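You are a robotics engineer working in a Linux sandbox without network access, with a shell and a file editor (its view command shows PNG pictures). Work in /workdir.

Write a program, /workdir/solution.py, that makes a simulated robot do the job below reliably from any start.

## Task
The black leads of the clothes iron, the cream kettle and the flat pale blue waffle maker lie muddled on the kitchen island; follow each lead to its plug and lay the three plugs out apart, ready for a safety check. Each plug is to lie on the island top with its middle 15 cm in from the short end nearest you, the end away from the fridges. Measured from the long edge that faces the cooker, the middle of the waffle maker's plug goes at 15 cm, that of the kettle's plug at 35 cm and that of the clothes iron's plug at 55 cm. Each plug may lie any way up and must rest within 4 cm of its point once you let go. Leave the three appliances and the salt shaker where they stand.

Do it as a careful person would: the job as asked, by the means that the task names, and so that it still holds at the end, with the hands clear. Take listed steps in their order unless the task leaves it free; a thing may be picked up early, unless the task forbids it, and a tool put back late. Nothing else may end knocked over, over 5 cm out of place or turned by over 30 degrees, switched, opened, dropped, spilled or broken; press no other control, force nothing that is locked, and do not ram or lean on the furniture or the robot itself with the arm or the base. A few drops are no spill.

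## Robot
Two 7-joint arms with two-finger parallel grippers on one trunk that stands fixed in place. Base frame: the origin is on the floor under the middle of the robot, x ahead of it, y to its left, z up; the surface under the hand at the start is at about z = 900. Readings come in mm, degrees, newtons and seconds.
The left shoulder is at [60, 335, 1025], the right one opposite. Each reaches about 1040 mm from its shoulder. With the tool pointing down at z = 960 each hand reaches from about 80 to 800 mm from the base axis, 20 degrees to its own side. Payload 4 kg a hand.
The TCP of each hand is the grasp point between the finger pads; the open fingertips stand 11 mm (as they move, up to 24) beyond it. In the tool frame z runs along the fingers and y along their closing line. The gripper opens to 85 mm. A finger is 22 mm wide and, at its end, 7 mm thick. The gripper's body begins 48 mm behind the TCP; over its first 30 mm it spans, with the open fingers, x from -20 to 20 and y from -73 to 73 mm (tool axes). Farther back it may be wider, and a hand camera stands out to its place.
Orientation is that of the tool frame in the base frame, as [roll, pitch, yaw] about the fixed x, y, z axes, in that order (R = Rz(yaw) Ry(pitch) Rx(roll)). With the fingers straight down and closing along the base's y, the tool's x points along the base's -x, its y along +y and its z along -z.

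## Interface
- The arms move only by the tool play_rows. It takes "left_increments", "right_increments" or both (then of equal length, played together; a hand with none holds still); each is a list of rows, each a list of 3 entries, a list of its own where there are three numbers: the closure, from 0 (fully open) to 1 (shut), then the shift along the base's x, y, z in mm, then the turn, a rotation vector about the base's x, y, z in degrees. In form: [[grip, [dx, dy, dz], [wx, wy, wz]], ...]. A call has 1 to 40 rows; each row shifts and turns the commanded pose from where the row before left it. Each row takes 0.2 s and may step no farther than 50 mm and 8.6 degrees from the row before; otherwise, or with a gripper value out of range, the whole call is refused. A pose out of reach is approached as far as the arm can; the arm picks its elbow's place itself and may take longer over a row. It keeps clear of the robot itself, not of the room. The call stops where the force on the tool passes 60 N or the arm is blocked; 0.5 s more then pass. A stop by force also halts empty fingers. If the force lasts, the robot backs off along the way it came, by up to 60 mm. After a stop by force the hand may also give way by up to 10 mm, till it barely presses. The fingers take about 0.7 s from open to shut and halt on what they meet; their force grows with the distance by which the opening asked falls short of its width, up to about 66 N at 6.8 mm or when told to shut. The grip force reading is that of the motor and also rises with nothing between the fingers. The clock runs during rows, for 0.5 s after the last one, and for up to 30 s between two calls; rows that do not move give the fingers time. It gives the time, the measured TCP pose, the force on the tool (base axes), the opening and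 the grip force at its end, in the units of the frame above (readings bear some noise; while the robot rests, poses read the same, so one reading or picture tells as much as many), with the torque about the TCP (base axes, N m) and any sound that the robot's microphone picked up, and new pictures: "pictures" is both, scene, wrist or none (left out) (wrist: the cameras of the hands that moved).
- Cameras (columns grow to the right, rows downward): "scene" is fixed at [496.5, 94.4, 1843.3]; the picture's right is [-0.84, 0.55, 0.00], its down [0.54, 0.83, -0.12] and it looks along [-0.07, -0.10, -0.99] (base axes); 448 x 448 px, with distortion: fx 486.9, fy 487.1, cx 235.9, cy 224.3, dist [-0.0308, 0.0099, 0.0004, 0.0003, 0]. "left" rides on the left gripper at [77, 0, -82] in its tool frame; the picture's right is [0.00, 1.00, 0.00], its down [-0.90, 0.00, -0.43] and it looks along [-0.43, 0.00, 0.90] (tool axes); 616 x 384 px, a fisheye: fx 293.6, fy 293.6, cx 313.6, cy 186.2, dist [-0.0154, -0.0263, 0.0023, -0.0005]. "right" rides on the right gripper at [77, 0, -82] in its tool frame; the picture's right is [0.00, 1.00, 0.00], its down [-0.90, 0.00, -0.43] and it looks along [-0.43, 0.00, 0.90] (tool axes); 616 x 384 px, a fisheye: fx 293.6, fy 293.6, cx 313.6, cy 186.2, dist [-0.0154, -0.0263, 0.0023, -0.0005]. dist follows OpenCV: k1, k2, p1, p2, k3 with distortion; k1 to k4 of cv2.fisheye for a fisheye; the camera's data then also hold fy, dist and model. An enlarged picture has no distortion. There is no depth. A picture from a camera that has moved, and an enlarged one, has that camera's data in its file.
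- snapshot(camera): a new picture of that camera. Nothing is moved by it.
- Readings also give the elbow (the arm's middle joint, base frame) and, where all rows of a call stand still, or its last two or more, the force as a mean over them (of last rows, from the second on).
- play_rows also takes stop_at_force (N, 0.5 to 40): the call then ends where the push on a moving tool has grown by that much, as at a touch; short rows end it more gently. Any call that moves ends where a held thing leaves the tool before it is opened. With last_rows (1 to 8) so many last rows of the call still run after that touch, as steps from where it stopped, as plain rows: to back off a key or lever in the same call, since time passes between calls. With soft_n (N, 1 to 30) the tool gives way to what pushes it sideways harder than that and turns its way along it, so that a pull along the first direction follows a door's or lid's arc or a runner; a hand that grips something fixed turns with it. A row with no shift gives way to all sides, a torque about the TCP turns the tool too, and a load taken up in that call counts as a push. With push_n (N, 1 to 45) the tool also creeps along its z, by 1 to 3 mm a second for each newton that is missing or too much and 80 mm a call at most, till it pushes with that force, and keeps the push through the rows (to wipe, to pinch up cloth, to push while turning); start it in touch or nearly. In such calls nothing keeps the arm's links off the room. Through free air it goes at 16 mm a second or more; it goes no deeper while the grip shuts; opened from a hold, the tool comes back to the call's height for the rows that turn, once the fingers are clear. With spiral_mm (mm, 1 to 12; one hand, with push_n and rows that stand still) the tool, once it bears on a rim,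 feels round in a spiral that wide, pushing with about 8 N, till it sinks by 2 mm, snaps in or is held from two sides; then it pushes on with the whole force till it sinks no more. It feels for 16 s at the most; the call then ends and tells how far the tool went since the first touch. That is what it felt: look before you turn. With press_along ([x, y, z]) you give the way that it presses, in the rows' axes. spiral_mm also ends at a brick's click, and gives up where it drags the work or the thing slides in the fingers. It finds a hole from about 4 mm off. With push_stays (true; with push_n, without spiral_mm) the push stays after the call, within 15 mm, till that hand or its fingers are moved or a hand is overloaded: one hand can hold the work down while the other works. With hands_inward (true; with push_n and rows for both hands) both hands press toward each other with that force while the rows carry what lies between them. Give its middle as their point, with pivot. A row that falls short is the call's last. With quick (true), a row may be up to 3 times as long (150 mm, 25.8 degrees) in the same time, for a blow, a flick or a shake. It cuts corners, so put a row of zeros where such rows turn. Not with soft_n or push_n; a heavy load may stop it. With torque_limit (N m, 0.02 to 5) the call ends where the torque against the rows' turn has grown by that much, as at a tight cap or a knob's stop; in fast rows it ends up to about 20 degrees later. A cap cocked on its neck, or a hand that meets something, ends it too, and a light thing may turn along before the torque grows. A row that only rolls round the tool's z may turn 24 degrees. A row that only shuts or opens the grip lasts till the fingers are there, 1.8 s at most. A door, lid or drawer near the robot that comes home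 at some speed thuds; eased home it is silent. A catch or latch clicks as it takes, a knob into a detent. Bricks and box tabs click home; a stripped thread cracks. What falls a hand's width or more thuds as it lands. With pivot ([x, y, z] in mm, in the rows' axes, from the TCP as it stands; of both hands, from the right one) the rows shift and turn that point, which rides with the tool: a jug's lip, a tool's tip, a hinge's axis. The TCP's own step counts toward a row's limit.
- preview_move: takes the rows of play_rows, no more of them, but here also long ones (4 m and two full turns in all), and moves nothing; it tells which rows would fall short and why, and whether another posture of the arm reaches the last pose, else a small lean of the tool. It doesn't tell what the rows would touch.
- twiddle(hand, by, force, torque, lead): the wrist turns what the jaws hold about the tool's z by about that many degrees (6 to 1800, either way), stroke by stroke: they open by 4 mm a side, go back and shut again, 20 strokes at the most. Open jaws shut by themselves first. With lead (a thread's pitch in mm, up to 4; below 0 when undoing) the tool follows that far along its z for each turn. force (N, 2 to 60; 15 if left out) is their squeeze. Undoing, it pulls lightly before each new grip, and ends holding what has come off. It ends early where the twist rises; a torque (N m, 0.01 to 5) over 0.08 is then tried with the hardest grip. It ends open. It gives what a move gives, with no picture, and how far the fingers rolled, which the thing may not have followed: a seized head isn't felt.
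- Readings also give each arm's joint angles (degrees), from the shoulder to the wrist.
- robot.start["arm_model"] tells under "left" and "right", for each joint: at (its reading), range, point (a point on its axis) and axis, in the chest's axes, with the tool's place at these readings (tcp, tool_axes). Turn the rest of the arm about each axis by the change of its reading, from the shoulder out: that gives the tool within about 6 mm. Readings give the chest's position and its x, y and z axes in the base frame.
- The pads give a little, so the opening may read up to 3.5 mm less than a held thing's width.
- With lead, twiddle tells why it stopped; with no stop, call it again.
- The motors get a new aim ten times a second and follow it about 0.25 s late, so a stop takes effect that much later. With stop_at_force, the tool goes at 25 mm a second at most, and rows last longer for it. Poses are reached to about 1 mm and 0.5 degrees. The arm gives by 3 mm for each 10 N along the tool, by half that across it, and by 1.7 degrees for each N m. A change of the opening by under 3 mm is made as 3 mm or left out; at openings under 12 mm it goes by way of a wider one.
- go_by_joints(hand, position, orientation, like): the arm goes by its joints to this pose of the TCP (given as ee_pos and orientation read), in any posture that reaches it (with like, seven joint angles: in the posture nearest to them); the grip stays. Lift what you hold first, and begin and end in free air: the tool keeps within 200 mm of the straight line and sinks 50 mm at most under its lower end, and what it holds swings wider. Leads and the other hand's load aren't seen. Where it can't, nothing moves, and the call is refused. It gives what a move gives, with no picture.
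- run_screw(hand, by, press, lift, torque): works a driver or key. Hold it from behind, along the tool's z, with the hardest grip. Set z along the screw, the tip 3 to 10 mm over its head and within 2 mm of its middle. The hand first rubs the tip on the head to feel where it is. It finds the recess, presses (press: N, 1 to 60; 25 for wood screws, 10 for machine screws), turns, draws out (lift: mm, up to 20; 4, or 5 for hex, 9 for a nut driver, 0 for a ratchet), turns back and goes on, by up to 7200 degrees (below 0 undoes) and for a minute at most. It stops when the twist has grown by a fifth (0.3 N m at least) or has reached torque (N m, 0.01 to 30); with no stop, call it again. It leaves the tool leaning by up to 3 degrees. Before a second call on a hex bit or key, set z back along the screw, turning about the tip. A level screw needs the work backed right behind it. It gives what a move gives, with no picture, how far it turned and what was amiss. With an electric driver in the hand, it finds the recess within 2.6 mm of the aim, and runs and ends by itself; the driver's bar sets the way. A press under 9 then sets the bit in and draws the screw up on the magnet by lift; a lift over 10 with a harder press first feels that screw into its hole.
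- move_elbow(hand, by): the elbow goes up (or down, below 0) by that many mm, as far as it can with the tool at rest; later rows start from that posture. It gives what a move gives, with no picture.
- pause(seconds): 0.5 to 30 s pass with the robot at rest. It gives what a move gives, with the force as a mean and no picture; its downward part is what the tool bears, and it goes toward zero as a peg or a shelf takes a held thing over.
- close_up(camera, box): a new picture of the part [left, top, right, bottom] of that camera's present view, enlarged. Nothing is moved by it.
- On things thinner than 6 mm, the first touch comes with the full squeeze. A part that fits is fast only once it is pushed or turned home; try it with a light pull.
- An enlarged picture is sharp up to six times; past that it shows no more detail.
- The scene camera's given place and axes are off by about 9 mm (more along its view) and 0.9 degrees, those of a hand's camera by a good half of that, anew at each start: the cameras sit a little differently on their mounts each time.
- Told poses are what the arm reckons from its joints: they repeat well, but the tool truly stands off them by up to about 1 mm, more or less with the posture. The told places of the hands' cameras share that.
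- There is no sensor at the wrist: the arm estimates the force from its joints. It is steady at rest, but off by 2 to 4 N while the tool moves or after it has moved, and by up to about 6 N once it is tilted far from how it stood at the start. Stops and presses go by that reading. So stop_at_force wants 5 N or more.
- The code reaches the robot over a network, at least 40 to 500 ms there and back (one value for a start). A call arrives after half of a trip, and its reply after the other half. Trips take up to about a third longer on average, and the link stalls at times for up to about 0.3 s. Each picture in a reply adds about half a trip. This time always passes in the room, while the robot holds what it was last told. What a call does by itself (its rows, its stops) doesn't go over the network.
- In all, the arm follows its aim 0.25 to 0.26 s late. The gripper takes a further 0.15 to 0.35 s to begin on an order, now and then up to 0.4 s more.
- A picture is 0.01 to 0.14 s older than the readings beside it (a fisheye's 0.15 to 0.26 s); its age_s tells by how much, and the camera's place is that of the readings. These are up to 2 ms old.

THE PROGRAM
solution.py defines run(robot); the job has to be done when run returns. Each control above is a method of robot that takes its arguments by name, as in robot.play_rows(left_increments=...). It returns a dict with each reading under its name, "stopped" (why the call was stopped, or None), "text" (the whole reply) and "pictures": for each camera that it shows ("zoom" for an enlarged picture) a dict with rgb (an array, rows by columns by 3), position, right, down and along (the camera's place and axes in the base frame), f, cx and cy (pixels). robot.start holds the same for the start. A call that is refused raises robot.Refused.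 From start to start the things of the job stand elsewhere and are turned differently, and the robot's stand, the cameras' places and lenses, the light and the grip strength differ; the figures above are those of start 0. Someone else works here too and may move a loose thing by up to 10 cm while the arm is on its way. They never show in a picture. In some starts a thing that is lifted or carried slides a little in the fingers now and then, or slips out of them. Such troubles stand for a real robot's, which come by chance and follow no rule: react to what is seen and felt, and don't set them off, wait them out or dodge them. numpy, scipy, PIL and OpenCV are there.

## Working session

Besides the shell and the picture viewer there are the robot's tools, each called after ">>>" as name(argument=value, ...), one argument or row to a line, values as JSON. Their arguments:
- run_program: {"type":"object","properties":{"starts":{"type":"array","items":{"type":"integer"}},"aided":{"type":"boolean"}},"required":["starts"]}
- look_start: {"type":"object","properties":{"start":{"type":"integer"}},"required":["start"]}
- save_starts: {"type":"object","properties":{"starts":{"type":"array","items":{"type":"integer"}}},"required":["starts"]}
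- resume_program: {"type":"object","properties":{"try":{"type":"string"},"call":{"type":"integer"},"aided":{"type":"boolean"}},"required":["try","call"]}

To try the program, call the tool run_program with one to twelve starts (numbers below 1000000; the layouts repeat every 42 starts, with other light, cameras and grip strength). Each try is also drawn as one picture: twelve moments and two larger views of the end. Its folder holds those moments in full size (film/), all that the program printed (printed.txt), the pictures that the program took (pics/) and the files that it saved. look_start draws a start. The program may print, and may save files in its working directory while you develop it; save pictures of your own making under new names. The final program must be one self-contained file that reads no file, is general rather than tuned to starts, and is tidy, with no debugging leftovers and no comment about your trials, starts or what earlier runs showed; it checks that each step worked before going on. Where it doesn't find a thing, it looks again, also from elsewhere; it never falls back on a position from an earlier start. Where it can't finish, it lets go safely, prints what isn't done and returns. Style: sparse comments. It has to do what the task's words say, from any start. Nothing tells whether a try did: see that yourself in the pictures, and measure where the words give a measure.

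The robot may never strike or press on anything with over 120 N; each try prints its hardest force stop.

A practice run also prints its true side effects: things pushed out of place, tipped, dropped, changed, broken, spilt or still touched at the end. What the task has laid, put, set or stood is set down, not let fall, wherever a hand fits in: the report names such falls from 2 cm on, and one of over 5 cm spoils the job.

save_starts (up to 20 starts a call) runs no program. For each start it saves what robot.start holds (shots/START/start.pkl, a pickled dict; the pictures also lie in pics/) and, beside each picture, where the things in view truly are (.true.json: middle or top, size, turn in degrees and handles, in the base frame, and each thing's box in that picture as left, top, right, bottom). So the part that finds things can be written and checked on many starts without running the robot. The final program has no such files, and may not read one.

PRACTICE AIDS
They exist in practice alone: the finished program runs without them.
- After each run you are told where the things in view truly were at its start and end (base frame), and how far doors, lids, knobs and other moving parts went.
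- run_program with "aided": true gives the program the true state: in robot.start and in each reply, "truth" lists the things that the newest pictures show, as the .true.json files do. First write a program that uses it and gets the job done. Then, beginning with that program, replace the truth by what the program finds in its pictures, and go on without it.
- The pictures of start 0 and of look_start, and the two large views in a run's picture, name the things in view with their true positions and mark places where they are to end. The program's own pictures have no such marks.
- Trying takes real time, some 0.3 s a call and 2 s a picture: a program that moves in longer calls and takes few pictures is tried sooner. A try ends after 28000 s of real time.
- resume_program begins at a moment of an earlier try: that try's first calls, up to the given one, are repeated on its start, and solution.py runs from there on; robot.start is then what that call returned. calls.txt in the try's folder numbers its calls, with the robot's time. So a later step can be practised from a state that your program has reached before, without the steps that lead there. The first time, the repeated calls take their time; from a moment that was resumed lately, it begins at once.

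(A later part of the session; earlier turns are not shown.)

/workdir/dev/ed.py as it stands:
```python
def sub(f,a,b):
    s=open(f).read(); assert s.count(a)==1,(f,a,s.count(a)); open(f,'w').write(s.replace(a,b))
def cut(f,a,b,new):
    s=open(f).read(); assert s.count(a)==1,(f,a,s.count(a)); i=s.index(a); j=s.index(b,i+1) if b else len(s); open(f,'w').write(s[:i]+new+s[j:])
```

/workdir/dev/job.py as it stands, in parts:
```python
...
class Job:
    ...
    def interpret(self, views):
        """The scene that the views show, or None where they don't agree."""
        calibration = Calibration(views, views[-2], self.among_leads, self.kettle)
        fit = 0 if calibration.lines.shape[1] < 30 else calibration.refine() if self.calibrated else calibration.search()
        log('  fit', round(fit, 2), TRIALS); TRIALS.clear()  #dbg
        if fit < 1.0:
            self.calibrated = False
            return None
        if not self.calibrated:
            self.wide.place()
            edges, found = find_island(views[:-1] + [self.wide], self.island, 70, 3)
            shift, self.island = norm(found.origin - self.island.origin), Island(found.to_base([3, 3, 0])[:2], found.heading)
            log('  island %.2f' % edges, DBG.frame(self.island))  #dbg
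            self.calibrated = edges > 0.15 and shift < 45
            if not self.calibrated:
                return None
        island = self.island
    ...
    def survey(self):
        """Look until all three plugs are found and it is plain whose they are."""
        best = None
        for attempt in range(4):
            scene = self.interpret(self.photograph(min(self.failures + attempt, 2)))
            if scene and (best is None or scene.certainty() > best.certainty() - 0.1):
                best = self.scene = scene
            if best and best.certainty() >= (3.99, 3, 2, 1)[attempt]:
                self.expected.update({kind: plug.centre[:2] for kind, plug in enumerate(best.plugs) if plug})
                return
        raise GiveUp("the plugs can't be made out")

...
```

```bash
cd /workdir/dev; export OMP_NUM_THREADS=1 OPENBLAS_NUM_THREADS=1; python - <<'E'
from ed import *
sub('job.py','''        if fit < 1.0:
            self.calibrated = False
            return None
''','''        if fit < 1.0:
            return None
''')
sub('job.py','''            if scene and (best is None''','''            self.calibrated &= scene is not None
            if scene and (best is None''')
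E
cat lg2.sh; bash lg2.sh 027_start63 | cut -c1-260; python sv.py 027_start63 0 1 2 3 4 5 6 7 8 9 10 11
```

```text
#!/bin/bash
for r in "$@"; do echo "== $r"; python - /workdir/runs/$r/log.txt <<'PY'
import sys,re
o=''
for l in open(sys.argv[1]):
    l=re.sub(r' +',' ',l.strip()).replace('[ ','[').replace('( ','(')
    if l.startswith('SURVEY'):
        if o: print(o)
        m=re.findall(r'L(\d+) e(\d+) y(-?\d+)',l); o='S%s m%s %s'%(l.split()[1],l.split()[3],' '.join('L%s%s%s'%(a,'!e'+b if int(b)>6 else '','!y' if abs(int(c))>30 else '') for a,b,c in m))+(' MISSING' if 'MISSING' in l else '')
    elif l.startswith('truth') or l.startswith('FINAL'): o+=' '+re.search(r'\[[^\]]*\]',l).group(0).replace('.','')
    elif l.startswith('MOVE'): o+=' | '+' '.join(l.split()[1:3])+' '+re.search(r'effort (\[[^\]]*\])',l).group(1).replace('.','')
    elif l.startswith('cost'): o+=' c%s w%s'%(l.split()[1],re.search(r'width (\d+)',l).group(1))+' spin%.0f'%float(re.search(r'swing \[([^\]]*)',l).group(1).split()[4])
    elif l.startswith('grip'): o+=' g'+l.split()[1]
    elif l.startswith('forces'): o+=' F%d'%max(eval(re.search(r'\[.*?\]',l).group(0)))+l[l.index(' tug'):].replace(' None','')[:22]
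    elif l.startswith(('FAILED','SLIDE','OFF','CAUGHT')): o+=' '+l[:12]
    elif 'left the tool' in l: o+=' SLIP'
print(o)
PY
done
== 027_start63
S0 m14 L450 L320 L10 [205 106 95]
S1 m14 L450 L315 L10 [205 106 95] | W home [6 14 21] c114 w36 spin196 g35.9 F5 tug 1.9
S2 m113 L445 L315 L240 [32 106 95] | W home [0 3 19] c88 w36 spin-3 g35.9 F3 tug 1.4
S3 m172 L450 L315 L240 [1 106 95] | K home [0 3 19] c64 w36 spin6 g35.9 F4 tug 7.6
S4 m138 L450 L320 L240 [1 98 95] | K home [0 2 20] c84 w36 spin-14 g35.9 F3 tug 11.9
S5 m121 L450 L320 L240 [1 84 95] | K home [0 2 20] c99 w36 spin2 g36.5 F3 tug 17.3
S6 m133 L445 L320 L240 [1 68 95] | K home [0 2 19] c112 w36 spin-21 g35.9 F4 tug 25.3
S7 m147 L445 L320 L240 [1 67 95] | K home [0 2 19] c134 w36 spin-30 g35.9 F5 tug 25.4
S8 m166 L455 L315 L240 [1 65 95] | K home [0 2 19] c127 w36 spin-4 g35.9 F3 tug 26.3
S9 m176 L450 L325 L240 [1 63 95] | K home [0 2 19] c125 w36 spin-27 g35.9 F3 tug 29.1
S10 m176 L450 L320 L245 [1 22 95] | I home [0 2 19] c23 w36 spin0 g35.9 F4 tug 0.0
S11 m96 L450 L315 L10 [1 22 22] [1 22 22]
```

```bash
cd /workdir/dev; cat rods.py plan.py
```

```text
from arms import *

LINK = 28.0
# Balls (x, y, z, radius, weight in N) on which a plug rests, and capsules (two ends, radius) by which it meets the leads.
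FEET = np.array([(14.5 * x, 16.5 * y, 8 * z, 3.5, 0.056) for x in (-1, 1) for y in (-1, 1) for z in (-1, 1)]
                + [(6.3 * x, 2.2 * y, -30.5, 1, 0) for x in (-1, 1) for y in (-1, 1)])
SHELL = np.array([(0, -33, 1, 0, -20, 1, 5), (-7, -9, 0, -7, 9, 0, 11.5), (7, -9, 0, 7, 9, 0, 11.5), (-5, 0, -26, 5, 0, -26, 5)], float)
GRIPPER = np.array([(0, -20, 12, 0, -36, -45, 10), (0, 20, 12, 0, 36, -45, 10), (0, -45, -68, 0, 45, -68, 23)], float)
LEAD_WEIGHT, LEAD_FRICTION, PLUG_FRICTION = 6e-4, 0.75, 0.42


def skew(v):
    return (v @ np.cross(np.eye(3)[None], np.eye(3)[:, None]).reshape(3, 9)).reshape(*v.shape, 3)


def cross(a, b):
    return a[..., [1, 2, 0]] * b[..., [2, 0, 1]] - a[..., [2, 0, 1]] * b[..., [1, 2, 0]]


def rotate(by, v):
    """Turns vectors by small rotation vectors (radians)."""
    half = cross(by, v)
    return v + (half + 0.5 * cross(by, half)) / (1 + 0.25 * dot(by, by))[..., None]


def resample(curve, count, measure=1.0):
    along = np.r_[0, np.cumsum(norm(np.diff(curve * measure, axis=0)))]
    return np.column_stack([np.interp(np.linspace(0, along[-1], count), along, values) for values in curve.T])


def levers(points):
    """What turns a body's spin and shift into the motion of these points."""
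    return np.concatenate([-skew(points), np.broadcast_to(np.eye(3), (*points.shape, 3))], -1)


def contact(gap, normal, move, stretch, load, friction, hardness, play):
    """Stiffness matrix, force and hardness of contacts that are expected to move like this."""
    slip = stretch + move - normal * dot(normal, stretch + move)[..., None]
    hard = hardness * ((gap + dot(normal, move) < 0) | (load > 0))
    grip = friction * load / np.maximum(norm(slip), play)
    matrix = (hard - grip)[..., None, None] * normal[..., None] * normal[..., None, :] + grip[..., None, None] * np.eye(3)
    return matrix, -(hard * gap)[..., None] * normal - grip[..., None] * stretch, hard


class Rods:
    """Leads as chains of links, in one copy for each cord (stiffness, limit of its spring) and hand (ends of its capsules)."""

    def __init__(self, plugs, kettle, waffle, cords, load, hands):
        self.kettle, self.waffle = kettle, waffle
        self.stiffness, self.limit = cords[:, :1] / LINK, cords[:, 1:] * LINK
        links, roots, owner, balls, shells, self.feet = [], [], [], [], [], {}
        for kind, plug in plugs.items():
            nodes = resample(plug.lead[::-1], round(STEP * len(plug.lead) / LINK) + 1)
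            for link in np.diff(nodes, axis=0):
                balls.append((len(links), link, LEAD_RADIUS, LEAD_WEIGHT * norm(link), LEAD_FRICTION, 0.1))
                shells.append((len(links), np.zeros(3), link, LEAD_RADIUS))
                links.append(link)
            self.feet[kind] = slice(len(balls), len(balls) + len(FEET))
            balls += [(len(links), plug.points(foot[:3]) - nodes[-1], *foot[3:], PLUG_FRICTION, 0.6) for foot in FEET]
            shells += [(len(links), *(plug.points(shell[:6].reshape(2, 3)) - nodes[-1]), shell[6]) for shell in SHELL]
            if kind == load.kind:
                held = norm((nodes[1:] + nodes[:-1]) / 2 - load.anchor).argmin() if load.by_lead else len(nodes) - 1
                link, hands = len(roots) + held, hands - nodes[held]
                self.hand, self.handle = slice(len(shells), len(shells) + len(GRIPPER)), self.feet[kind]
                shells += [(link, *ends, radius) for ends, radius in zip(hands[0], GRIPPER[:, 6])]
                if load.by_lead:
                    self.handle = slice(len(balls), len(balls) + 8)
                    balls += [(link, load.anchor + corner - nodes[held], -1000, 0, 0, 0) for corner in FEET[:8, :3]]
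            links.append(plug.centre - nodes[-1])
            roots += [nodes[0]] * len(nodes)
            owner += [kind] * len(nodes)
        self.roots, self.owner, owner, n = np.array(roots), np.array(owner), np.array(owner), len(links)
        ball_link, ball_arms, self.radius, self.weight, self.friction, self.hardness = map(np.array, zip(*balls))
        shell_link, starts, ends, self.thickness = map(np.array, zip(*shells))
        self.link, self.parts = np.r_[np.arange(n), ball_link, shell_link, shell_link], np.cumsum([n, len(balls), len(shells)])
        self.moves = np.tril(owner[:, None] == owner).astype(float)
        self.ball_moves, self.shell_moves = self.moves[ball_link], self.moves[shell_link]
        self.upper = np.kron(self.moves.T - 0.5 * np.eye(n), np.ones((3, 3)))
        cord = self.thickness == LEAD_RADIUS
        self.clear_of = {kind: cord & (shell_link != ball_link[own.start] - 1) for kind, own in self.feet.items()}
        self.pairs = np.nonzero(np.triu((owner[shell_link, None] != owner[shell_link]) | (abs(shell_link - shell_link[:, None]) > 1)))
        self.arms = np.tile(np.vstack([links, ball_arms, starts, ends]), (len(cords), 1, 1))
        for end in (0, 1):
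            self.arms[:, self.parts[1 + end]:][:, self.hand] = hands[:, :, end]
        self.bend, self.speed = np.zeros((2, len(cords), n, 3))
        self.stretch, self.load = np.zeros((len(cords), 2, len(balls), 3)), np.zeros((len(cords), 2, len(balls)))
        self.rub = np.zeros((len(cords), len(shells)))

    def points(self):
        """Joints, balls, and the two ends of the capsules."""
        links = self.arms[:, :self.parts[0]]
        joints = self.roots + self.moves @ links - links
        return joints, *np.split(joints[:, self.link] + self.arms, self.parts, 1)[1:]

    def curves(self, kind):
        """Each copy of this lead, from its far end to the plug's centre."""
        links, roots = self.arms[:, :self.parts[0]][:, self.owner == kind], self.roots[self.owner == kind]
        return roots[0] + np.cumsum(np.pad(links, ((0, 0), (1, 0), (0, 0))), 1)

    def corners(self):
        """The angles between successive links."""
        tangent = unit(self.arms[:, :self.parts[0]])
        return np.arccos(dot(tangent[:, 1:], tangent[:, :-1]).clip(-1, 1)) * np.diag(self.moves, -1)

    def fixtures(self, balls):
        """Gaps and normals to the top, and to the nearest appliance."""
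        out, z, up = (balls - (*self.kettle, 0)) * (1, 1, 0), balls[..., 2], np.array([0, 0, 1.0])
        radius, out = norm(out), unit(out)
        edge = np.stack([radius - 86, z - 19], -1)
        rim = unit(np.where(edge.max(-1, keepdims=True) > 0, edge.clip(min=0), edge == edge.max(-1, keepdims=True)))
        gaps = np.stack([dot(rim, edge) - 4, radius - kettle_radius(z), self.waffle + 4 - balls[..., 0]])
        normals = np.stack([rim[..., :1] * out + rim[..., 1:] * up, out, 0 * out - (1, 0, 0)])
        normal = np.take_along_axis(normals, gaps.argmin(0)[None, ..., None], 0)[0]
        return np.stack([z, gaps.min(0)], 1) - self.radius, np.stack([0 * normal + up, normal], 1)

    def meetings(self, starts, ends, count):
        """The pairs of capsules that come nearest to each other: their indices, gap, normal and place."""
        middles, size, (a, b) = (starts + ends) / 2, norm(ends[0] - starts[0]) / 2 + self.thickness, self.pairs
        squares = dot(middles, middles)
        far = np.sqrt(abs(squares[:, a] + squares[:, b] - 2 * (middles @ middles.transpose(0, 2, 1))[:, a, b])) - size[a] - size[b]
        near = np.argpartition(far, 3 * count, 1)[:, :3 * count]
        rows, a, b = np.arange(len(starts))[:, None], a[near], b[near]
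        p, d, q, e = starts[rows, a], (ends - starts)[rows, a], starts[rows, b], (ends - starts)[rows, b]
        dd, ee, de, dr, er = dot(d, d), dot(e, e), dot(d, e), dot(d, q - p), dot(e, q - p)
        s = ((dr * ee - er * de) / (dd * ee - de ** 2 + 1e-6)).clip(0, 1)
        t = ((s * de - er) / ee).clip(0, 1)
        p, q = p + ((t * de + dr) / dd).clip(0, 1)[..., None] * d, q + t[..., None] * e
        gap = norm(p - q) - self.thickness[a] - self.thickness[b]
        near = np.argsort(gap, 1)[:, :count]
        return [values[rows, near] for values in (a, b, gap, unit(p - q), (p + q) / 2)]

    def springiness(self, bend, tangent):
        """Matrices that keep the part of each joint's turn that springs back: the twist, and the bend up to its limit."""
        axial = tangent[..., None] * tangent[..., None, :]
        share = np.minimum(self.limit / (norm(cross(bend, tangent)) + 1e-9), 1)
        return share[..., None, None] * (np.eye(3) - axial), axial

    def let_go(self):
        self.speed[:], self.thickness[self.hand] = 0, -1000

    def step(self, aim=None):
        """One step towards balance, with the balls of the held part drawn to `aim`; returns the hand's force."""
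        joints, balls, starts, ends = self.points()
        count, n = joints.shape[:2]
        rows, tangent = np.arange(count)[:, None], unit(self.arms[:, :n])
        screws, lever = np.concatenate([np.broadcast_to(np.eye(3), (count, n, 3, 3)), skew(joints)], 2), levers(balls)
        wide = screws.transpose(0, 2, 1, 3).reshape(count, 6, 3 * n)
        gap, normal = self.fixtures(balls)
        a, b, pair_gap, pair_normal, place = self.meetings(starts, ends, 4 * len(self.feet) + 1)
        sign = np.repeat(self.shell_moves[a] - self.shell_moves[b], 3, -1)
        across = (levers(place).reshape(count, -1, 6) @ wide).reshape(count, -1, 3, 3 * n) * sign[:, :, None]
        flat = across.reshape(count, -1, 3 * n).transpose(0, 2, 1)
        pair_load = np.minimum(self.rub[rows, a], self.rub[rows, b]) * (pair_gap < 0.3)
        drag, pull = 0.005 * self.weight, self.weight[:, None] * (0, 0, -1) + 0 * balls
        if aim is not None:
            drag[self.handle] += 2
            pull[:, self.handle] += 2 * (aim - balls[:, self.handle])

        def moved(change):
            twist = self.ball_moves @ (screws @ change[..., None])[..., 0]
            return twist[..., 3:] + cross(twist[..., :3], balls), (across @ change.reshape(count, 1, -1, 1))[..., 0]

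        change = self.speed
        move, pair_move = moved(change)
        for _ in range(2):
            matrix, force, hard = contact(gap, normal, move[:, None], self.stretch, self.load, self.friction, self.hardness, 0.7)
            matrix, force = matrix.sum(1) + drag[:, None, None] * np.eye(3), force.sum(1) + pull
            beyond = self.ball_moves.T @ (lever.transpose(0, 1, 3, 2) @ matrix @ lever).reshape(count, -1, 36)
            system = wide.transpose(0, 2, 1) @ (beyond.reshape(count, n, 6, 6) @ screws).transpose(0, 2, 1, 3).reshape(count, 6, -1)
            system *= self.upper
            system = system + system.transpose(0, 2, 1)
            bending, twisting = self.springiness(self.bend + change, tangent)
            spring = self.stiffness[..., None, None] * (bending + 10 * twisting)
            system.reshape(count, n, 3, n, 3)[:, np.arange(n), :, np.arange(n)] += np.swapaxes(spring + 0.3 * np.eye(3), 0, 1)
            wrench = self.ball_moves.T @ np.concatenate([cross(balls, force), force], -1)
            torque = wrench[..., :3] + cross(wrench[..., 3:], joints) - (spring @ self.bend[..., None])[..., 0]
            matrix, force, pair_hard = contact(pair_gap, pair_normal, pair_move, 0 * pair_move, pair_load, 0.5, 1.0, 0.15)
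            system += flat @ (matrix @ across).reshape(count, -1, 3 * n)
            change = np.linalg.solve(system, torque.reshape(count, -1, 1) + flat @ force.reshape(count, -1, 1)).reshape(count, n, 3)
            move, pair_move = moved(change)
            self.load = (-hard * (gap + dot(normal, move[:, None]))).clip(min=0)
            pair_load = (-pair_hard * (pair_gap + dot(pair_normal, pair_move))).clip(min=0)
        tug = 0 if aim is None else 2 * norm((aim - (balls + move)[:, self.handle]).sum(1))
        turns = self.moves @ change
        scale = 1 / np.maximum(norm(move).max(1) / 16, norm(turns).max(1) / 0.45).clip(min=1)[:, None, None]
        self.speed, turns, move = change * scale, turns * scale, move * scale
        self.arms = rotate(turns[:, self.link], self.arms)
        bend = self.bend + self.speed
        self.bend = rotate(turns - self.speed / 2, (sum(self.springiness(bend, tangent)) @ bend[..., None])[..., 0])
        slip = self.stretch + move[:, None]
        slip -= normal * dot(normal, slip)[..., None]
        self.stretch = slip * ((self.load > 0) * 0.7 / np.maximum(norm(slip), 0.7))[..., None]
        self.rub[:] = 0
        for side in (a, b):
            np.maximum.at(self.rub, (rows, side), pair_load)
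        self.rub = ndimage.maximum_filter1d(self.rub, 3)
        return tug
from rods import *

NAMES = ("waffle maker", "kettle", "clothes iron")
GOALS = np.array([(150.0, 150), (150, 350), (150, 550)])
HOVER = 70.0
UP = np.array([0, 0, 1.0, 0, 0, 0])
# The leads may behave like any of these: stiffness (N mm^2), and the curvature (1/mm) beyond which they take a set.
CORDS = np.array([(4000, 0.007), (6000, 0.012), (17000, 0.011)])
# A swing: how far the plug overshoots (turn, u, v), what share of that shift stays, the plug's spin,
# what share of the spin is done half-way, and how far the path bulges there (u, v).
SWING_RANGE = np.array([(-110, -120, -120, 0, -300, 0, -110, -110), (110, 120, 120, 0.5, 300, 0.9, 110, 110)])
SWING_SPREAD = np.array([20, 20, 20, 0.1, 18, 0.15, 22, 22])
Grip = collections.namedtuple("Grip", "cost hand pose width widest opening")
Load = collections.namedtuple("Load", "kind by_lead anchor axes hops")
Carry = collections.namedtuple("Carry", "cost load grip poses swing rebound tug")


def level_normal(direction):
    return unit(np.cross(direction, (0, 0, 1)))


def crossings(first, second):
    """Where two curves cross, seen from above: the sense of each crossing and whether the first lies on top."""
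    def cross(a, b):
        return a[..., 0] * b[..., 1] - a[..., 1] * b[..., 0]

    a, b, offset = np.diff(first, axis=0)[:, None], np.diff(second, axis=0)[None], second[None, :-1] - first[:-1, None]
    area = cross(a, b) + 1e-9
    s, t = cross(offset, b) / area, cross(offset, a) / area
    i, j = np.nonzero((s >= 0) & (s < 1) & (t >= 0) & (t < 1) & (abs(area) > 1e-6))
    return np.sign(area[i, j]), s[i, j] * a[i, 0, 2] - t[i, j] * b[0, j, 2] > offset[i, j, 2]


def clasps(first, second):
    sense, above = crossings(first, second)
    return min(abs(sense[above].sum()), abs(sense[~above].sum()))


def hooks(waffle, kettle):
    """How often the two short leads stay hooked together when their plugs are lifted out in the better order."""
    def lifted(curve, kind, height):
        return np.vstack([curve, (*curve[-1, :2], height), (-500, GOALS[kind, 1], height)])

    return min(clasps(lifted(waffle, WAFFLE, 500), lifted(kettle, KETTLE, height)) for height in (490, 510))


def cover(points, centre):
    """From 0 to 1, how much these points of leads are in the way of a hand that takes a plug from above."""
    offset = points - centre[..., None, :]
    return (((55 - norm(offset[..., :2])) / 30).clip(0, 1) * (offset[..., 2] / 15 + 0.7).clip(0, 1)).max(-1, initial=0)
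< truncated lines 248-316 >
...)
            tcp = island.to_base(tip - axes[..., 2] * finger_tip(width))[keep]
            widest = np.where((width == 23) | (width == 36) & (risk < 1), 46, width + 2.5 + (width == 36) * abs(roll) / 3.5)
            for hand, flip in itertools.product(SIDE, (0, 180)) if keep.any() else ():
                poses = pose_of(hand, tcp, island.axes.T @ axes[keep] @ turn([0, 0, flip]))
                found += [Grip(price, hand, pose, width, most, opening) for price, pose, most
                          in zip(total[keep] + self.awkwardness(hand, poses), poses, widest[keep])]
        return sorted(found, key=lambda grip: grip.cost)

    def awkwardness(self, hand, poses):
        return 80 * np.maximum(strain(hand, poses), strain(hand, drawn_back(poses, HOVER))) + 100 * self.crowding(poses)

    def squeeze(self, kind, way, obstacles):
        """How much too near a path comes to the other plugs, the appliances, the rim and the end of the lead's reach."""
        points = between(way, 10)
        gaps = [norm(points - other) - 62 for other in obstacles]
        gaps.append(self.solid.query(np.column_stack([points, np.full(len(points), 60)]))[0] - 45)
        if kind != IRON:
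            gaps.append(0.92 * (LENGTHS[kind] + 33) - norm(points - self.plugs[kind].lead[-1, :2]))
        gaps.append(np.minimum.reduce([points[:, 0], points[:, 1], WIDTH - points[:, 1]]) - 60)
        return sum((min(gap[0], 0) - gap.min()).clip(min=0) for gap in gaps)

    def ways(self, kind, start, target, obstacles):
        """Paths over the top, straight or round another plug, each with its cost."""
        side = turn([0, 0, 90])[:2, :2] @ unit(target - start)
        beside = [other + d * side for other in obstacles if norm(other - (start + target) / 2) < norm(target - start) / 2 + 70
                  for d in (-85, 85)]
        ways = [np.array([start, target])] + [np.array([start, via, target]) for via in beside + [(start + target) / 2 - (70, 0)]]
        costs = [0.02 * self.squeeze(kind, way, obstacles) ** 2 + 0.015 * norm(np.diff(way, axis=0)).sum() for way in ways]
        return [(costs[i], ways[i]) for i in np.argsort(costs)[:4]]

    def next_move(self, effort, curves=None, height=200):
        """(cost, plug, way) of the first carry in the order that brings the plugs home with the fewest leads hooked together."""
        curves = curves or {kind: plug.curve() for kind, plug in enumerate(self.plugs) if plug}
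        if not effort:
            return self.muddle(curves), None, None
        options = []
        for kind in effort:
            rest, later = [curves[other] for other in curves if other != kind], {other: effort[other] for other in effort if other != kind}
            pinned = sum((~crossings(curves[kind], curve)[1]).sum() * (1 if curve[-1, 2] < 200 else 0.2) for curve in rest)
            price = 35 * min(pinned, 2) + effort[kind] * (1 if height == 200 else 0.3)
            for toll, way in self.ways(kind, curves[kind][-1, :2], GOALS[kind], [curve[-1, :2] for curve in rest]):
                after = {**curves, kind: np.vstack([curves[kind], np.column_stack([way, np.full(len(way), height)])])}
                options.append((price + toll + self.next_move(later, after, height + 20)[0], kind, way))
        return min(options, key=lambda option: option[0])

    @staticmethod
    def muddle(curves):
        return sum(20 * clasps(curves[a], curves[b]) if b == IRON else 60 * hooks(curves[a], curves[b])
                   for a, b in itertools.combinations(curves, 2))

    def untwisting(self, least):
        """Where the short leads are twisted together, their plugs hop over each other in turn: the next plug and its way, or None."""
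        if not all(plug and plug.traced for plug in self.plugs[:IRON]):
            return None
        curves = [plug.curve() for plug in self.plugs[:IRON]]
        sense, above = crossings(*(np.vstack([curve, curve[-1] - (0, 0, 100), curve[-1] - (700, 0, 100)]) for curve in curves))
        twist = sense[above].sum() - sense[~above].sum()
        back, end = (1, GOALS[WAFFLE, 1]) if twist > 0 else (-1, GOALS[KETTLE, 1])
        room = [back * (curve[-1, 1] - end) for curve in curves]
        under, top = np.argsort(room).tolist()
        log('   twist', twist, np.round(room))  #dbg
        if abs(twist) == 1:
            kind, u, offset = top, 150, np.clip(room[under] - 75, -70, 0)
        elif room[under] > 120:
            kind, u, offset = top, 150, min(room[under] - 75, 80)
        else:
            kind, u, offset = (under, 205, 150) if room[top] > 188 else (top, 150, 250)
        return (kind, np.array([self.middle(kind), (u, end + back * offset)])) if abs(twist) >= least else None

    def free_spot(self, kind, aim):
        """A spot close to the aim where no lead would lie under the plug."""
        staying = self.leads[spatial.cKDTree(self.plugs[kind].lead[:90]).query(self.leads)[0] > 4]
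        if not len(staying):
            return aim
        offsets = np.vstack([(0, 0), 6 * circle(12)[:, :2], 12 * circle(12)[:, :2]])
        gap = spatial.cKDTree(staying[:, :2]).query(aim + offsets)[0]
        return aim + offsets[(0.6 * norm(offsets) + (22 - gap).clip(min=0)).argmin()]

    def put(self, load, hand, first, spot, spin, keep, outward):
        """The hand's poses with the load over the spot and spun round; they keep a share of their lean, and lean outward."""
        island, last = self.island, first.copy()
        last[:, 3] += spin
        last[:, 4:] = keep[:, None] * first[:, 4:] @ turn([0, 0, spin])[:2, :2].T
        last[:, 4:] += outward[:, None] * level_normal(island.to_base([*spot, 0]) - shoulder(hand))[:2]
        change = island.axes @ tool_axes(last) @ tool_axes(first).transpose(0, 2, 1) @ island.axes.T
        held = change @ (island.from_base(first[:, :3]) - load.anchor)[..., None]
        last[:, :3] = island.to_base((*spot, 18 if load.by_lead else load.anchor[2]) + held[..., 0])
        return last, change @ load.axes

    def carry(self, load, way, grips, swing):
        """The handiest grip for this swing, and the hand's poses from there to the release."""
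        further, past, (stay, spin, early), bulge = swing[0], swing[1:3], swing[3:6], swing[6:]
        way = np.array([way[0], (way[1] if len(way) > 2 else way.mean(0)) + bulge, way[-1] + past, way[-1] + stay * past])
        others = [plug.centre[:2] for kind, plug in enumerate(self.plugs) if plug and (kind != load.kind or load.by_lead) and not load.hops]
        share, lift, found = np.array([[0], [early], [1]]), np.clip(60 - load.anchor[2], 18, 35) + 12 * load.hops, []
        for hand in SIDE:
            own = [grip for grip in grips if grip.hand == hand][:40]
            pick, keep, outward = grid(range(len(own)), (1, 0.5, 0), (0, 15)).reshape(-1, 3).T
            own = [own[int(i)] for i in pick]
            first = np.array([grip.pose for grip in own])
            peak, _ = self.put(load, hand, first, way[-2], spin + further, keep, outward)
            last, axes = self.put(load, hand, first, way[-1], spin, keep, outward)
            roll, pitch = np.degrees(np.arcsin(axes[:, 2, :2].clip(-1, 1))).T
            total = (np.array([grip.cost for grip in own]) + 0.01 * abs(first[:, 3] - PARK[hand][3]) + 0.05 * norm(last[:, 4:])
                     + 0.5 * abs(roll - np.degrees(np.arcsin(load.axes[2, 0]))) + 0.3 * (abs(pitch - 10) - 20).clip(min=0)
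                     + 80 * strain(hand, np.array([peak, last, drawn_back(last, HOVER)])).max(0))
            for i in np.argsort(total)[[0, 2, 6, 14, 30]]:
                poses = first[i] + share * (peak[i] - first[i])
                poses[:, :2] += (way[:-1] - way[0] - share * (way[-2] - way[0])) @ self.island.axes[:2, :2]
                poses = np.vstack([first[i], np.vstack([poses, last[i]]) + lift * UP, last[i]])
                swept = between([drawn_back(first[i], HOVER), *poses, drawn_back(last[i], HOVER)], 7)
                found.append((total[i] + 80 * strain(hand, swept).max() + 100 * self.crowding(swept).max(), own[i], poses))
        cost, grip, poses = min(found, key=lambda entry: entry[0])
        cost += 0.02 * self.squeeze(load.kind, way, others) ** 2 + 0.015 * (abs(spin) + abs(further) + norm(past) + norm(bulge))
        return Carry(cost, load, grip, poses, swing, None, 0 if load.kind == IRON else np.inf)

    def rehearse(self, carries, aims, cords):
        """Plays carries of one load through with a model of the leads, and adds to their cost what comes of them."""
        bound = min(carry.cost for carry in carries) + 50
        load, carries = carries[0].load, [carry for carry in carries if carry.cost < bound]
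        plugs = {kind: plug for kind, plug in enumerate(self.plugs) if plug and plug.traced}
        count = int(max(norm(np.diff(carry.poses, axis=0)).sum() for carry in carries) / 12) + 2
        poses = np.repeat([resample(carry.poses, count) for carry in carries], len(cords), 0).swapaxes(0, 1)
        axes, places = self.island.axes @ tool_axes(poses), self.island.from_base(poses[..., None, :3])
        hands = places[0] + GRIPPER[:, :6].reshape(-1, 3) @ axes[0].swapaxes(-1, -2)
        rods = Rods(plugs, self.kettle, self.plugs[WAFFLE].lead[-1, 0] if WAFFLE in plugs else np.inf,
                    np.tile(cords, (len(carries), 1)), load, hands.reshape(len(hands), -1, 2, 3))
        path = places + (rods.points()[1][:, rods.handle] - places[0]) @ axes[0] @ axes.swapaxes(-1, -2)
        path = np.concatenate([path, path[[-1] * 3]])
        if not load.by_lead:
            clearance = (path[..., 2] - FEET[:, 3]).min(-1, keepdims=True)
            path[..., 2] -= np.concatenate([clearance[:-3].clip(max=0), clearance[-3:]])
        tug = np.sort([rods.step(step) for step in path[1:]][2:-3], 0)[-2]
        before = rods.points()[1][:, rods.feet[load.kind]]
        rods.let_go()
        for _ in range(22):
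            rods.step()
        joints, balls, starts, ends = rods.points()
        after, excess = balls[:, rods.feet[load.kind]], (tug - 2.5).clip(0, 12)
        cost = 0.2 * norm(after - before).max(1) + 5 * excess + 0.5 * excess ** 2 + 0.3 * (10 - joints[..., :2]).clip(min=0).max((1, 2))
        cost += 0.1 * (joints[..., 2] - 50).clip(min=0).max(1) + 10 * ((rods.corners() - 0.6).clip(min=0) ** 2).sum(1)
        leads = np.concatenate([starts, (starts + ends) / 2], 1)
        for kind, own in rods.feet.items():
            centre, error = balls[:, own][:, :8].mean(1), norm(balls[:, own, :2].mean(1) - aims[kind])
            hindrance = cover(leads[:, np.tile(rods.clear_of[kind], 2)], centre) + (1 - self.solid.query(centre + 30 * UP[:3])[0] / 80).clip(min=0)
            cost += (1 + hindrance) * remoteness(error) + 0.2 * error + (95 - centre[:, :2].min(1)).clip(min=0)
        if WAFFLE in plugs and KETTLE in plugs:
            cost += 30 * np.array([hooks(*pair) for pair in zip(rods.curves(WAFFLE), rods.curves(KETTLE))])
        turned = wrap(bearing(FEET[:, 1] @ after) - bearing(FEET[:, 1] @ before))
        rebound = np.column_stack([turned, (after - before).mean(1)[:, :2]]).reshape(len(carries), -1, 3)
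        if SHOW: SHOW.append((carries, joints, balls, rods, cost.reshape(len(carries), -1), tug.reshape(len(carries), -1), rebound))  #dbg
        return [carry._replace(cost=carry.cost + price.mean(), rebound=back.mean(0), tug=pull.max())
                for carry, price, back, pull in zip(carries, np.split(cost, len(carries)), rebound, np.split(tug, len(carries)))]

    def handling(self, kind, way, hops, grips, cords, past, dice):
        """A lead springs back unless it is first bent further than it is to stay; this searches for the right swing."""
        plug, aims = self.plugs[kind], GOALS.copy()
        load, aims[kind] = Load(kind, False, np.r_[self.middle(kind), plug.centre[2]], plug.axes, hops), way[-1]
        swings = np.array([(0, *past, 0.3, spin, 0.3, 0, 0) for spin in range(-270, 271, 30)])
        if not plug.traced:
            return min((self.carry(load, way, grips, swing) for swing in swings), key=lambda carry: carry.cost + 0.15 * abs(carry.swing[4]))
        swings = np.tile(swings, (3, 1))
        swings[:, 0] += 0.3 * swings[:, 4]
        swings[:, 1:3] += 40 * unit(way[-1] - way[-2]) * (not past.any())
        swings[len(swings) // 3:] += dice.normal(size=swings[len(swings) // 3:].shape) * SWING_SPREAD * (1, 1, 1, 1, 1, 1, 2.5, 2.5)
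        tried = []
        for parents, children in ((14, 3), (8, 5), (5, 7), (2, 12), (0, 0)):
            tried += self.rehearse([self.carry(load, way, grips, swing.clip(*SWING_RANGE)) for swing in swings], aims, cords)
            tried.sort(key=lambda carry: carry.cost)
            unlike = [carry for i, carry in enumerate(tried) if sum(abs(carry.swing[4] - better.swing[4]) < 45 for better in tried[:i]) < 2]
            swings = [carry.swing - np.r_[carry.rebound, [0] * 5] * dice.uniform(0.5, 1.8) + dice.normal(size=8) * SWING_SPREAD * min(child, 1)
                      for carry in unlike[:parents] for child in range(children)]
        return tried[0]

    def uncovering(self, kind, cords):
        """The best way to take hold of a lead that stands over this plug and lay it aside, or None."""
        centre, holds, found = self.plugs[kind].centre, [], []
        for owner, plug in enumerate(self.plugs):
            if plug and (plug.traced or owner == IRON) and cover(plug.lead[6 * (owner == kind):], centre) > 0.3:
                for i in range(10, len(plug.lead) - 10, 4):
                    spot, tangent = plug.lead[i], unit(plug.lead[i - 2] - plug.lead[i + 2])
                    if spot[2] > 18 and norm((spot - centre)[:2]) < 90 and abs(tangent[2]) < 0.8:
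                        across = level_normal(tangent)
                        load = Load(owner, True, spot, np.column_stack([across, tangent, np.cross(across, tangent)]), False)
                        holds.append((self.grips([(0, spot, across, 7, 30)]), load))
        for grips, load in sorted([hold for hold in holds if hold[0]], key=lambda hold: hold[0][0].cost)[:4]:
            targets = np.vstack([centre[:2] + reach * circle(12)[:, :2] for reach in (75, 110, 145)])
            carries = [self.carry(load, np.array([load.anchor[:2], target]), grips, np.array([0, 0, 0, 0, spin, 0.4, 0, 0]))
                       for target in targets if norm(target - load.anchor[:2]) < 170 and target[0] < centre[0] + 40 for spin in (-45, 0, 45)]
            if load.kind == IRON:
                errors = np.array([min(self.error(other), 200) for other in (WAFFLE, KETTLE)])
                rest = (remoteness(errors) + 0.2 * errors).sum()
                found += [carry._replace(cost=carry.cost + rest + 0.1 * norm(carry.poses[-1] - carry.poses[0])) for carry in carries]
            elif carries:
                found += self.rehearse(carries, GOALS, cords)
        return min(found, key=lambda carry: carry.cost, default=None)
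SHOW = []  #dbg
```

View /workdir/view/a.png

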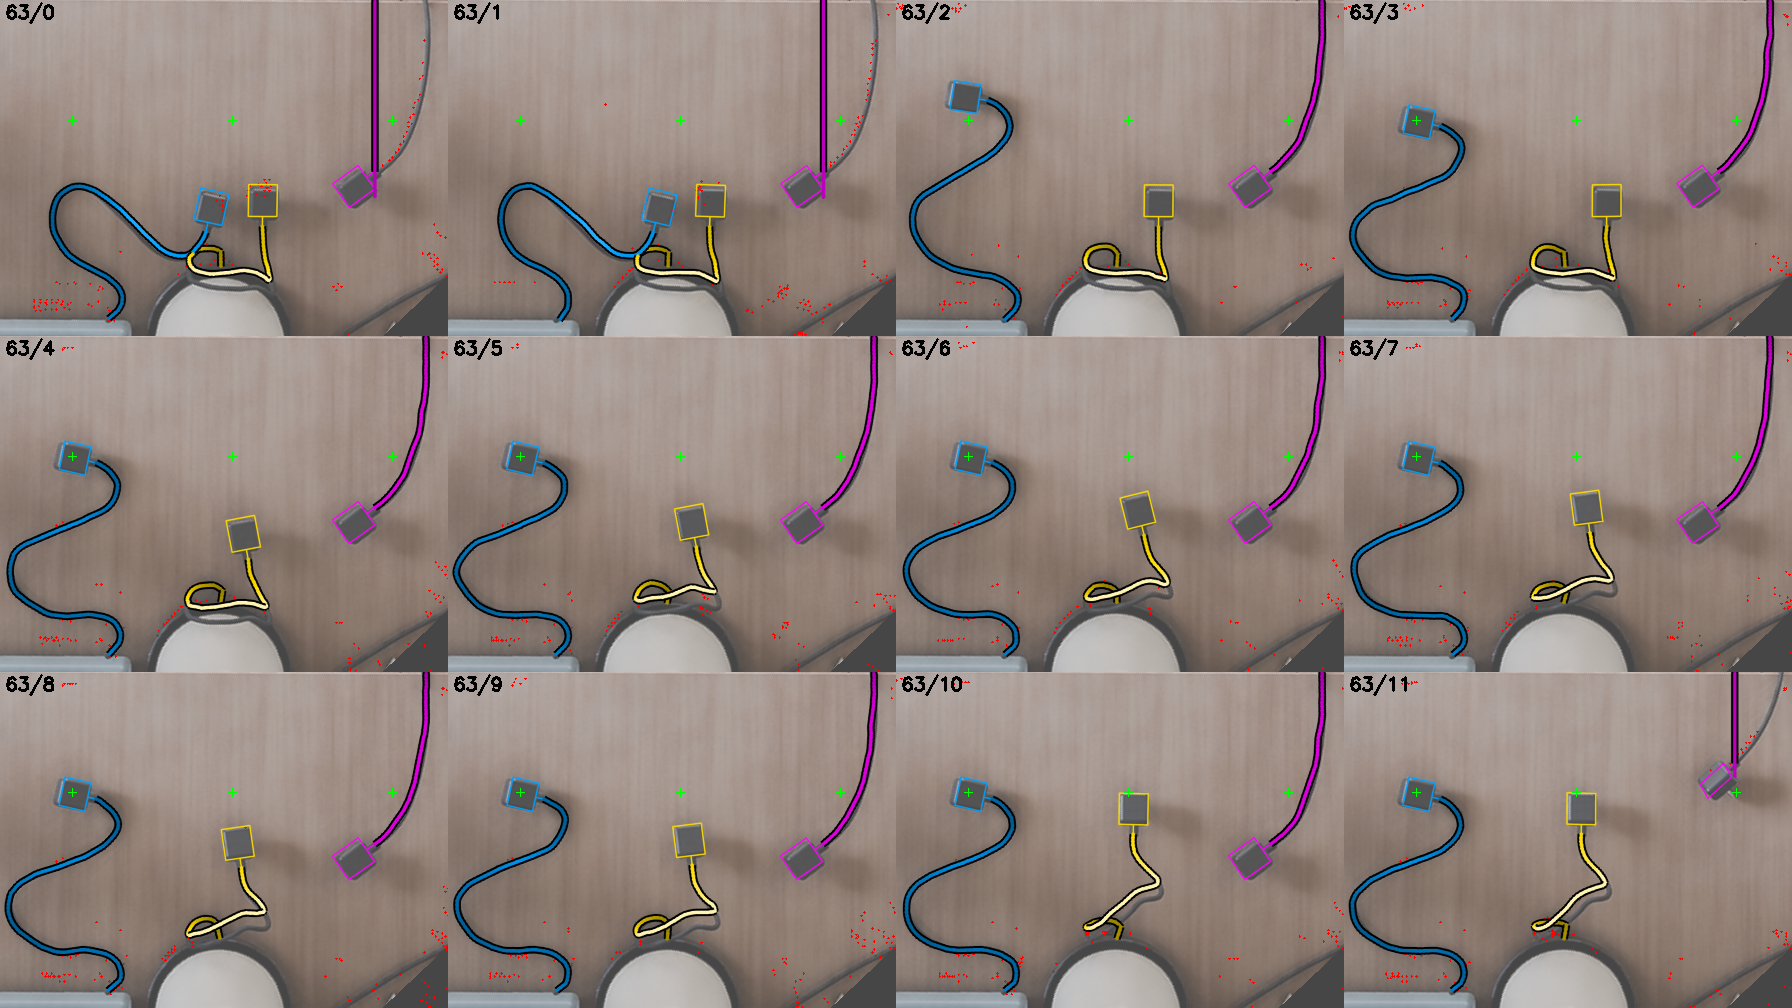

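```bash
cd /workdir/dev; grep -E "MOVE|cost|set  z|free|peak" /workdir/runs/027_start63/log.txt | cut -c1-230 | sed -n 11,50p; sed -n 45,122p plan.py
```

```text
MOVE K home effort [ 0.  3. 19.] way [250. 388. 150. 350.] [64]
   cost 64 left [714.  41. 939. 317. -18. -11.] width 36 swing [-17.5 -62.2 -53.    0.3   6.1   0.  -32.7  38.8] reb [13. 16.  3.]
   peak        w( 151, 149, 19) y-101 t 32 k(  88, 298, 51) y 169 t  8 i( 231, 501, 21) y -55 t  8 [ 1. 80. 95.] t394 
   set  z940   w( 151, 149, 19) y-101 t 32 k( 133, 336, 22) y-173 t  8 i( 231, 501, 21) y -55 t  8 [ 1. 21. 95.] t404 
   free [0, 0, 0, 0, 1, 1, 2, 1, 2, 1] w( 151, 149, 19) y-101 t 32 k( 246, 365, 21) y-170 t  2 i( 231, 501, 21) y -55 t  8 [ 1. 98. 95.] t421 
MOVE K home effort [ 0.  2. 20.] way [247. 364. 150. 350.] [84]
   cost 84 left [695.  25. 939. 146.  -5.  -8.] width 36 swing [-14.  -80.5 -38.9   0.3 -14.2   0.7 -68.8  60.8] reb [22. 22.  5.]
   peak        w( 151, 149, 19) y-101 t 32 k(  67, 313, 50) y 163 t  7 i( 231, 501, 21) y -55 t  8 [ 1. 90. 95.] t524 
   set  z940   w( 151, 149, 19) y-101 t 32 k( 122, 338, 21) y 177 t  7 i( 231, 501, 21) y -55 t  8 [ 1. 30. 95.] t533 
   free [0, 0, 1, 2, 1, 1, 2, 1, 1, 1] w( 151, 149, 19) y-101 t 32 k( 232, 365, 21) y-169 t  9 i( 231, 501, 21) y -55 t  8 [ 1. 84. 95.] t551 
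MOVE K home effort [ 0.  2. 20.] way [232. 364. 150. 350.] [99]
   cost 99 left [684.  35. 939. 146.  -5.  -9.] width 36 swing [  3.  -58.  -81.    0.    1.7   0.7 -42.   55. ] reb [ 1. 11.  1.]
   peak        w( 151, 149, 19) y-101 t 32 k(  92, 270, 50) y-165 t  9 i( 231, 501, 21) y -55 t  8 [ 1. 98. 95.] t666 
   set  z940   w( 151, 149, 19) y-101 t 32 k( 150, 352, 21) y-168 t  9 i( 231, 501, 21) y -55 t  8 [ 1.  2. 95.] t679 
   free [0, 1, 2, 2, 2, 1, 1, 1, 2, 1] w( 151, 149, 19) y-101 t 32 k( 216, 363, 21) y-167 t  2 i( 231, 501, 21) y -55 t  8 [ 1. 68. 95.] t696 
MOVE K home effort [ 0.  2. 19.] way [217. 362. 150. 350.] [112]
   cost 112 left [672.  44. 939. 149.  -2. -11.] width 36 swing [ -14.   -63.5  -51.8    0.2  -20.6    0.4 -101.8 -110. ] reb [9. 8. 3.]
   peak        w( 151, 149, 19) y-101 t 32 k(  84, 299, 52) y 160 t  4 i( 231, 501, 21) y -55 t  8 [ 1. 83. 95.] t800 
   set  z939   w( 151, 149, 19) y-101 t 32 k( 135, 341, 22) y 174 t  4 i( 231, 501, 21) y -55 t  8 [ 1. 17. 95.] t810 
   free [0, 0, 1, 1, 1, 1, 1, 2, 2, 1] w( 151, 149, 19) y-101 t 32 k( 214, 364, 21) y-172 t 12 i( 231, 501, 21) y -55 t  8 [ 1. 67. 95.] t827 
MOVE K home effort [ 0.  2. 19.] way [214. 363. 150. 350.] [134]
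   cost 134 left [671.  47. 939. 143.  -7.  -8.] width 36 swing [ -9.  -71.6 -35.8   0.3 -30.    0.3   0.    0. ] reb [22. 42. 17.]
   peak        w( 151, 149, 19) y-101 t 32 k(  75, 317, 50) y 149 t  2 i( 231, 501, 21) y -55 t  8 [ 1. 81. 95.] t926 
   set  z941   w( 151, 149, 19) y-101 t 32 k( 125, 341, 22) y 158 t  1 i( 231, 501, 21) y -55 t  8 [ 1. 26. 95.] t936 
   free [0, 0, 2, 1, 1, 2, 2, 1, 2, 1] w( 151, 149, 19) y-101 t 32 k( 214, 358, 21) y-172 t 16 i( 231, 501, 21) y -55 t  8 [ 1. 65. 95.] t954 
MOVE K home effort [ 0.  2. 19.] way [213. 357. 150. 350.] [127]
   cost 127 left [666.  44. 938. 144.  -6.  -8.] width 36 swing [-23.5 -70.2 -48.5   0.2  -4.2   0.2 -39.4  -5.1] reb [-1. 33. 15.]
   peak        w( 151, 149, 19) y-101 t 32 k(  79, 303, 51) y 161 t  5 i( 231, 501, 21) y -55 t  8 [ 1. 85. 95.] t1051 
   set  z939   w( 151, 149, 19) y-101 t 32 k( 133, 342, 21) y-175 t  6 i( 231, 501, 21) y -55 t  8 [ 1. 18. 95.] t1061 
   free [0, 0, 2, 1, 1, 1, 2, 1, 2, 2] w( 151, 149, 19) y-101 t 32 k( 211, 362, 21) y-174 t 14 i( 231, 501, 21) y -55 t  8 [ 1. 63. 95.] t1078 
MOVE K home effort [ 0.  2. 19.] way [210. 361. 150. 350.] [125]
   cost 125 left [667.  49. 938. 142.  -7.  -7.] width 36 swing [ -32.6  -64.7  -21.7    0.   -27.1    0.4 -110.   -82.1] reb [10. 11.  4.]
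   peak        w( 151, 149, 19) y-101 t 32 k(  84, 330, 50) y 127 t  4 i( 231, 501, 21) y -55 t  8 [ 1. 68. 95.] t1191 
   set  z940   w( 151, 149, 19) y-101 t 32 k( 147, 351, 22) y 160 t  4 i( 231, 501, 21) y -55 t  8 [ 1.  3. 95.] t1201 
   free [0, 0, 2, 3, 3, 3, 2, 2, 2, 2] w( 151, 149, 19) y-101 t 32 k( 171, 357, 21) y 179 t 13 i( 231, 501, 21) y -55 t  8 [ 1. 22. 95.] t1218 
MOVE I home effort [ 0.  2. 19.] way [233. 501. 150. 550.] [23]
   cost 23 left [782. 137. 937.  87. -40.  -6.] width 36 swing [0.  0.  0.  0.3 0.  0.3 0.  0. ] reb False
   peak        w( 151, 149, 19) y-101 t 32 k( 171, 357, 21) y 179 t 13 i( 151, 552, 51) y -46 t 10 [ 1. 22.  3.] t1293 
   set  z938   w( 151, 149, 19) y-101 t 32 k( 171, 357, 21) y 179 t 13 i( 151, 551, 22) y -45 t  9 [ 1. 22.  2.] t1297 
   free [0, 0, 1, 1, 1, 1, 1, 1, 1, 1] w( 151, 149, 19) y-101 t 32 k( 171, 357, 21) y 179 t 13 i( 138, 531, 20) y -65 t 59 [ 1. 22. 22.] t1314 


def cover(points, centre):
    """From 0 to 1, how much these points of leads are in the way of a hand that takes a plug from above."""
    offset = points - centre[..., None, :]
    return (((55 - norm(offset[..., :2])) / 30).clip(0, 1) * (offset[..., 2] / 15 + 0.7).clip(0, 1)).max(-1, initial=0)


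def remoteness(error):
    return 40 * error ** 2 / (error ** 2 + 900)


class Scene:
    """What a survey found, in the island's axes."""

    def __init__(self, island, solid, kettle, plugs, leads, strays, margin=0.0):
        self.island, self.kettle, self.plugs, self.leads, self.strays, self.margin = island, kettle, plugs, leads, strays, margin
        self.solid = spatial.cKDTree(solid)
        self.loose = spatial.cKDTree(np.vstack([leads, (0, 0, -1000)]))

    def certainty(self):
        """One for each plug found, and up to one more as the naming is plainly better than any other."""
        return sum(plug is not None for plug in self.plugs) + min(self.margin / 15, 1)

    def crowding(self, poses):
        """Above 0 where the hand comes near an appliance, the top or a standing loop; about 1 at a touch."""
        balls = self.island.from_base(hand_balls(poses))
        hard = self.solid.query(balls, distance_upper_bound=90)[0] - HAND[:, 3]
        hard[..., 6:] = np.minimum(hard[..., 6:], balls[..., 6:, 2] - HAND[6:, 3] - 20)
        soft = (self.loose.query(balls[..., 4:, :], distance_upper_bound=70)[0] - HAND[4:, 3]).min(-1)
        return (1 - hard.min(-1) / 22).clip(min=0) ** 2 + 0.15 * (1 - soft / 8).clip(0, 2)

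    def appliances(self):
        """Points on the kettle and on the waffle maker, in the base frame."""
        points = self.solid.data
        near = norm(points[:, :2] - self.kettle) < 100
        return [self.island.to_base(points[part]) for part in (near & (points[:, 2] > 120), ~near & (points[:, 1] < self.kettle[1] - 90))]

    def middle(self, kind):
        """The middle of body and pins, seen from above."""
        return self.plugs[kind].points(np.array([0, 0, -9.5]))[:2]

    def error(self, kind):
        """How far a plug is from its point; infinite where it is missing or its lead holds it clear of the top."""
        plug = self.plugs[kind]
        lying = plug and (plug.points(FEET[:, :3])[:, 2] - FEET[:, 3]).min() < 10
        return norm(self.middle(kind) - GOALS[kind]) if lying else np.inf

    def plug_grips(self, kind):
        """Ways to take a plug: across its body, by its faces or by its sleeve."""
        plug = self.plugs[kind]
        x, y, z = plug.axes.T
        holds = [(abs(shift) * 0.5, plug.centre + shift * y, x, 36, 56) for shift in (0, -8, 8, 15)]
        holds += [(14, plug.centre - 13 * y, z, 23, 60), (30 + 60 * abs(y[2]), plug.points(SLEEVE), level_normal(y), 11, 34)]
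        return self.grips(holds, plug)

    def grips(self, holds, own=None):
        """Hand poses for holds (cost, place, closing line, width, opening), the best first."""
        island, found = self.island, []
        bodies = [plug.points(BALLS[:, :3] * 1.1) for plug in self.plugs if plug and plug is not own]
        pitch, roll, depth = grid(range(-40, 41, 10), range(-24, 25, 8), (13, 7, 2)).reshape(-1, 3).T
        for cost, spot, across, width, opening in holds:
            along = turn(across * pitch[:, None]) @ unit((0, 0, -1) + across * across[2])
            axes = np.stack([np.cross(across, along), across + 0 * along, along], -1) @ turn(roll[:, None] * (1, 0, 0))
            tip, lean = spot + axes[..., 2] * depth[:, None], np.degrees(np.arccos(-axes[:, 2, 2]))
            floor = tip[:, 2] - 11 * abs(axes[:, 2, 0]) - (opening / 2 + 7) * abs(axes[:, 2, 1])
            leads, risk = self.leads[norm(self.leads - spot) > 22 * (width < 12)], 0
            for others, weight in ((np.vstack([leads, *bodies]), 1), (self.strays, 0.2)):
                a, b, c = np.moveaxis((others[norm(others - spot) < 100] - tip[:, None]) @ axes, -1, 0)
                pinch = np.minimum.reduce([18 - abs(a), abs(b) - width / 2 + 6, opening / 2 + 14 - abs(b), 7 - c])
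                throat = np.minimum(16 - abs(a), -depth[:, None] - c) * (abs(b) < width / 2)
                snag = throat.clip(0, 6) * np.interp(-c, (35, 55), (2.5, 9))
                risk = np.maximum(risk, weight * (pinch.clip(0, 9) ** 2 + snag).max(1, initial=0))
            total = cost + risk + 0.7 * (13 - depth) + 0.15 * lean + (0.1 * abs(roll) if width < 12 else 0.05 * roll ** 2)
            keep = (lean < 48) & (floor > 2)
            tcp = island.to_base(tip - axes[..., 2] * finger_tip(width))[keep]
            widest = np.where((width == 23) | (width == 36) & (risk < 1), 46, width + 2.5 + (width == 36) * abs(roll) / 3.5)
            for hand, flip in itertools.product(SIDE, (0, 180)) if keep.any() else ():
```

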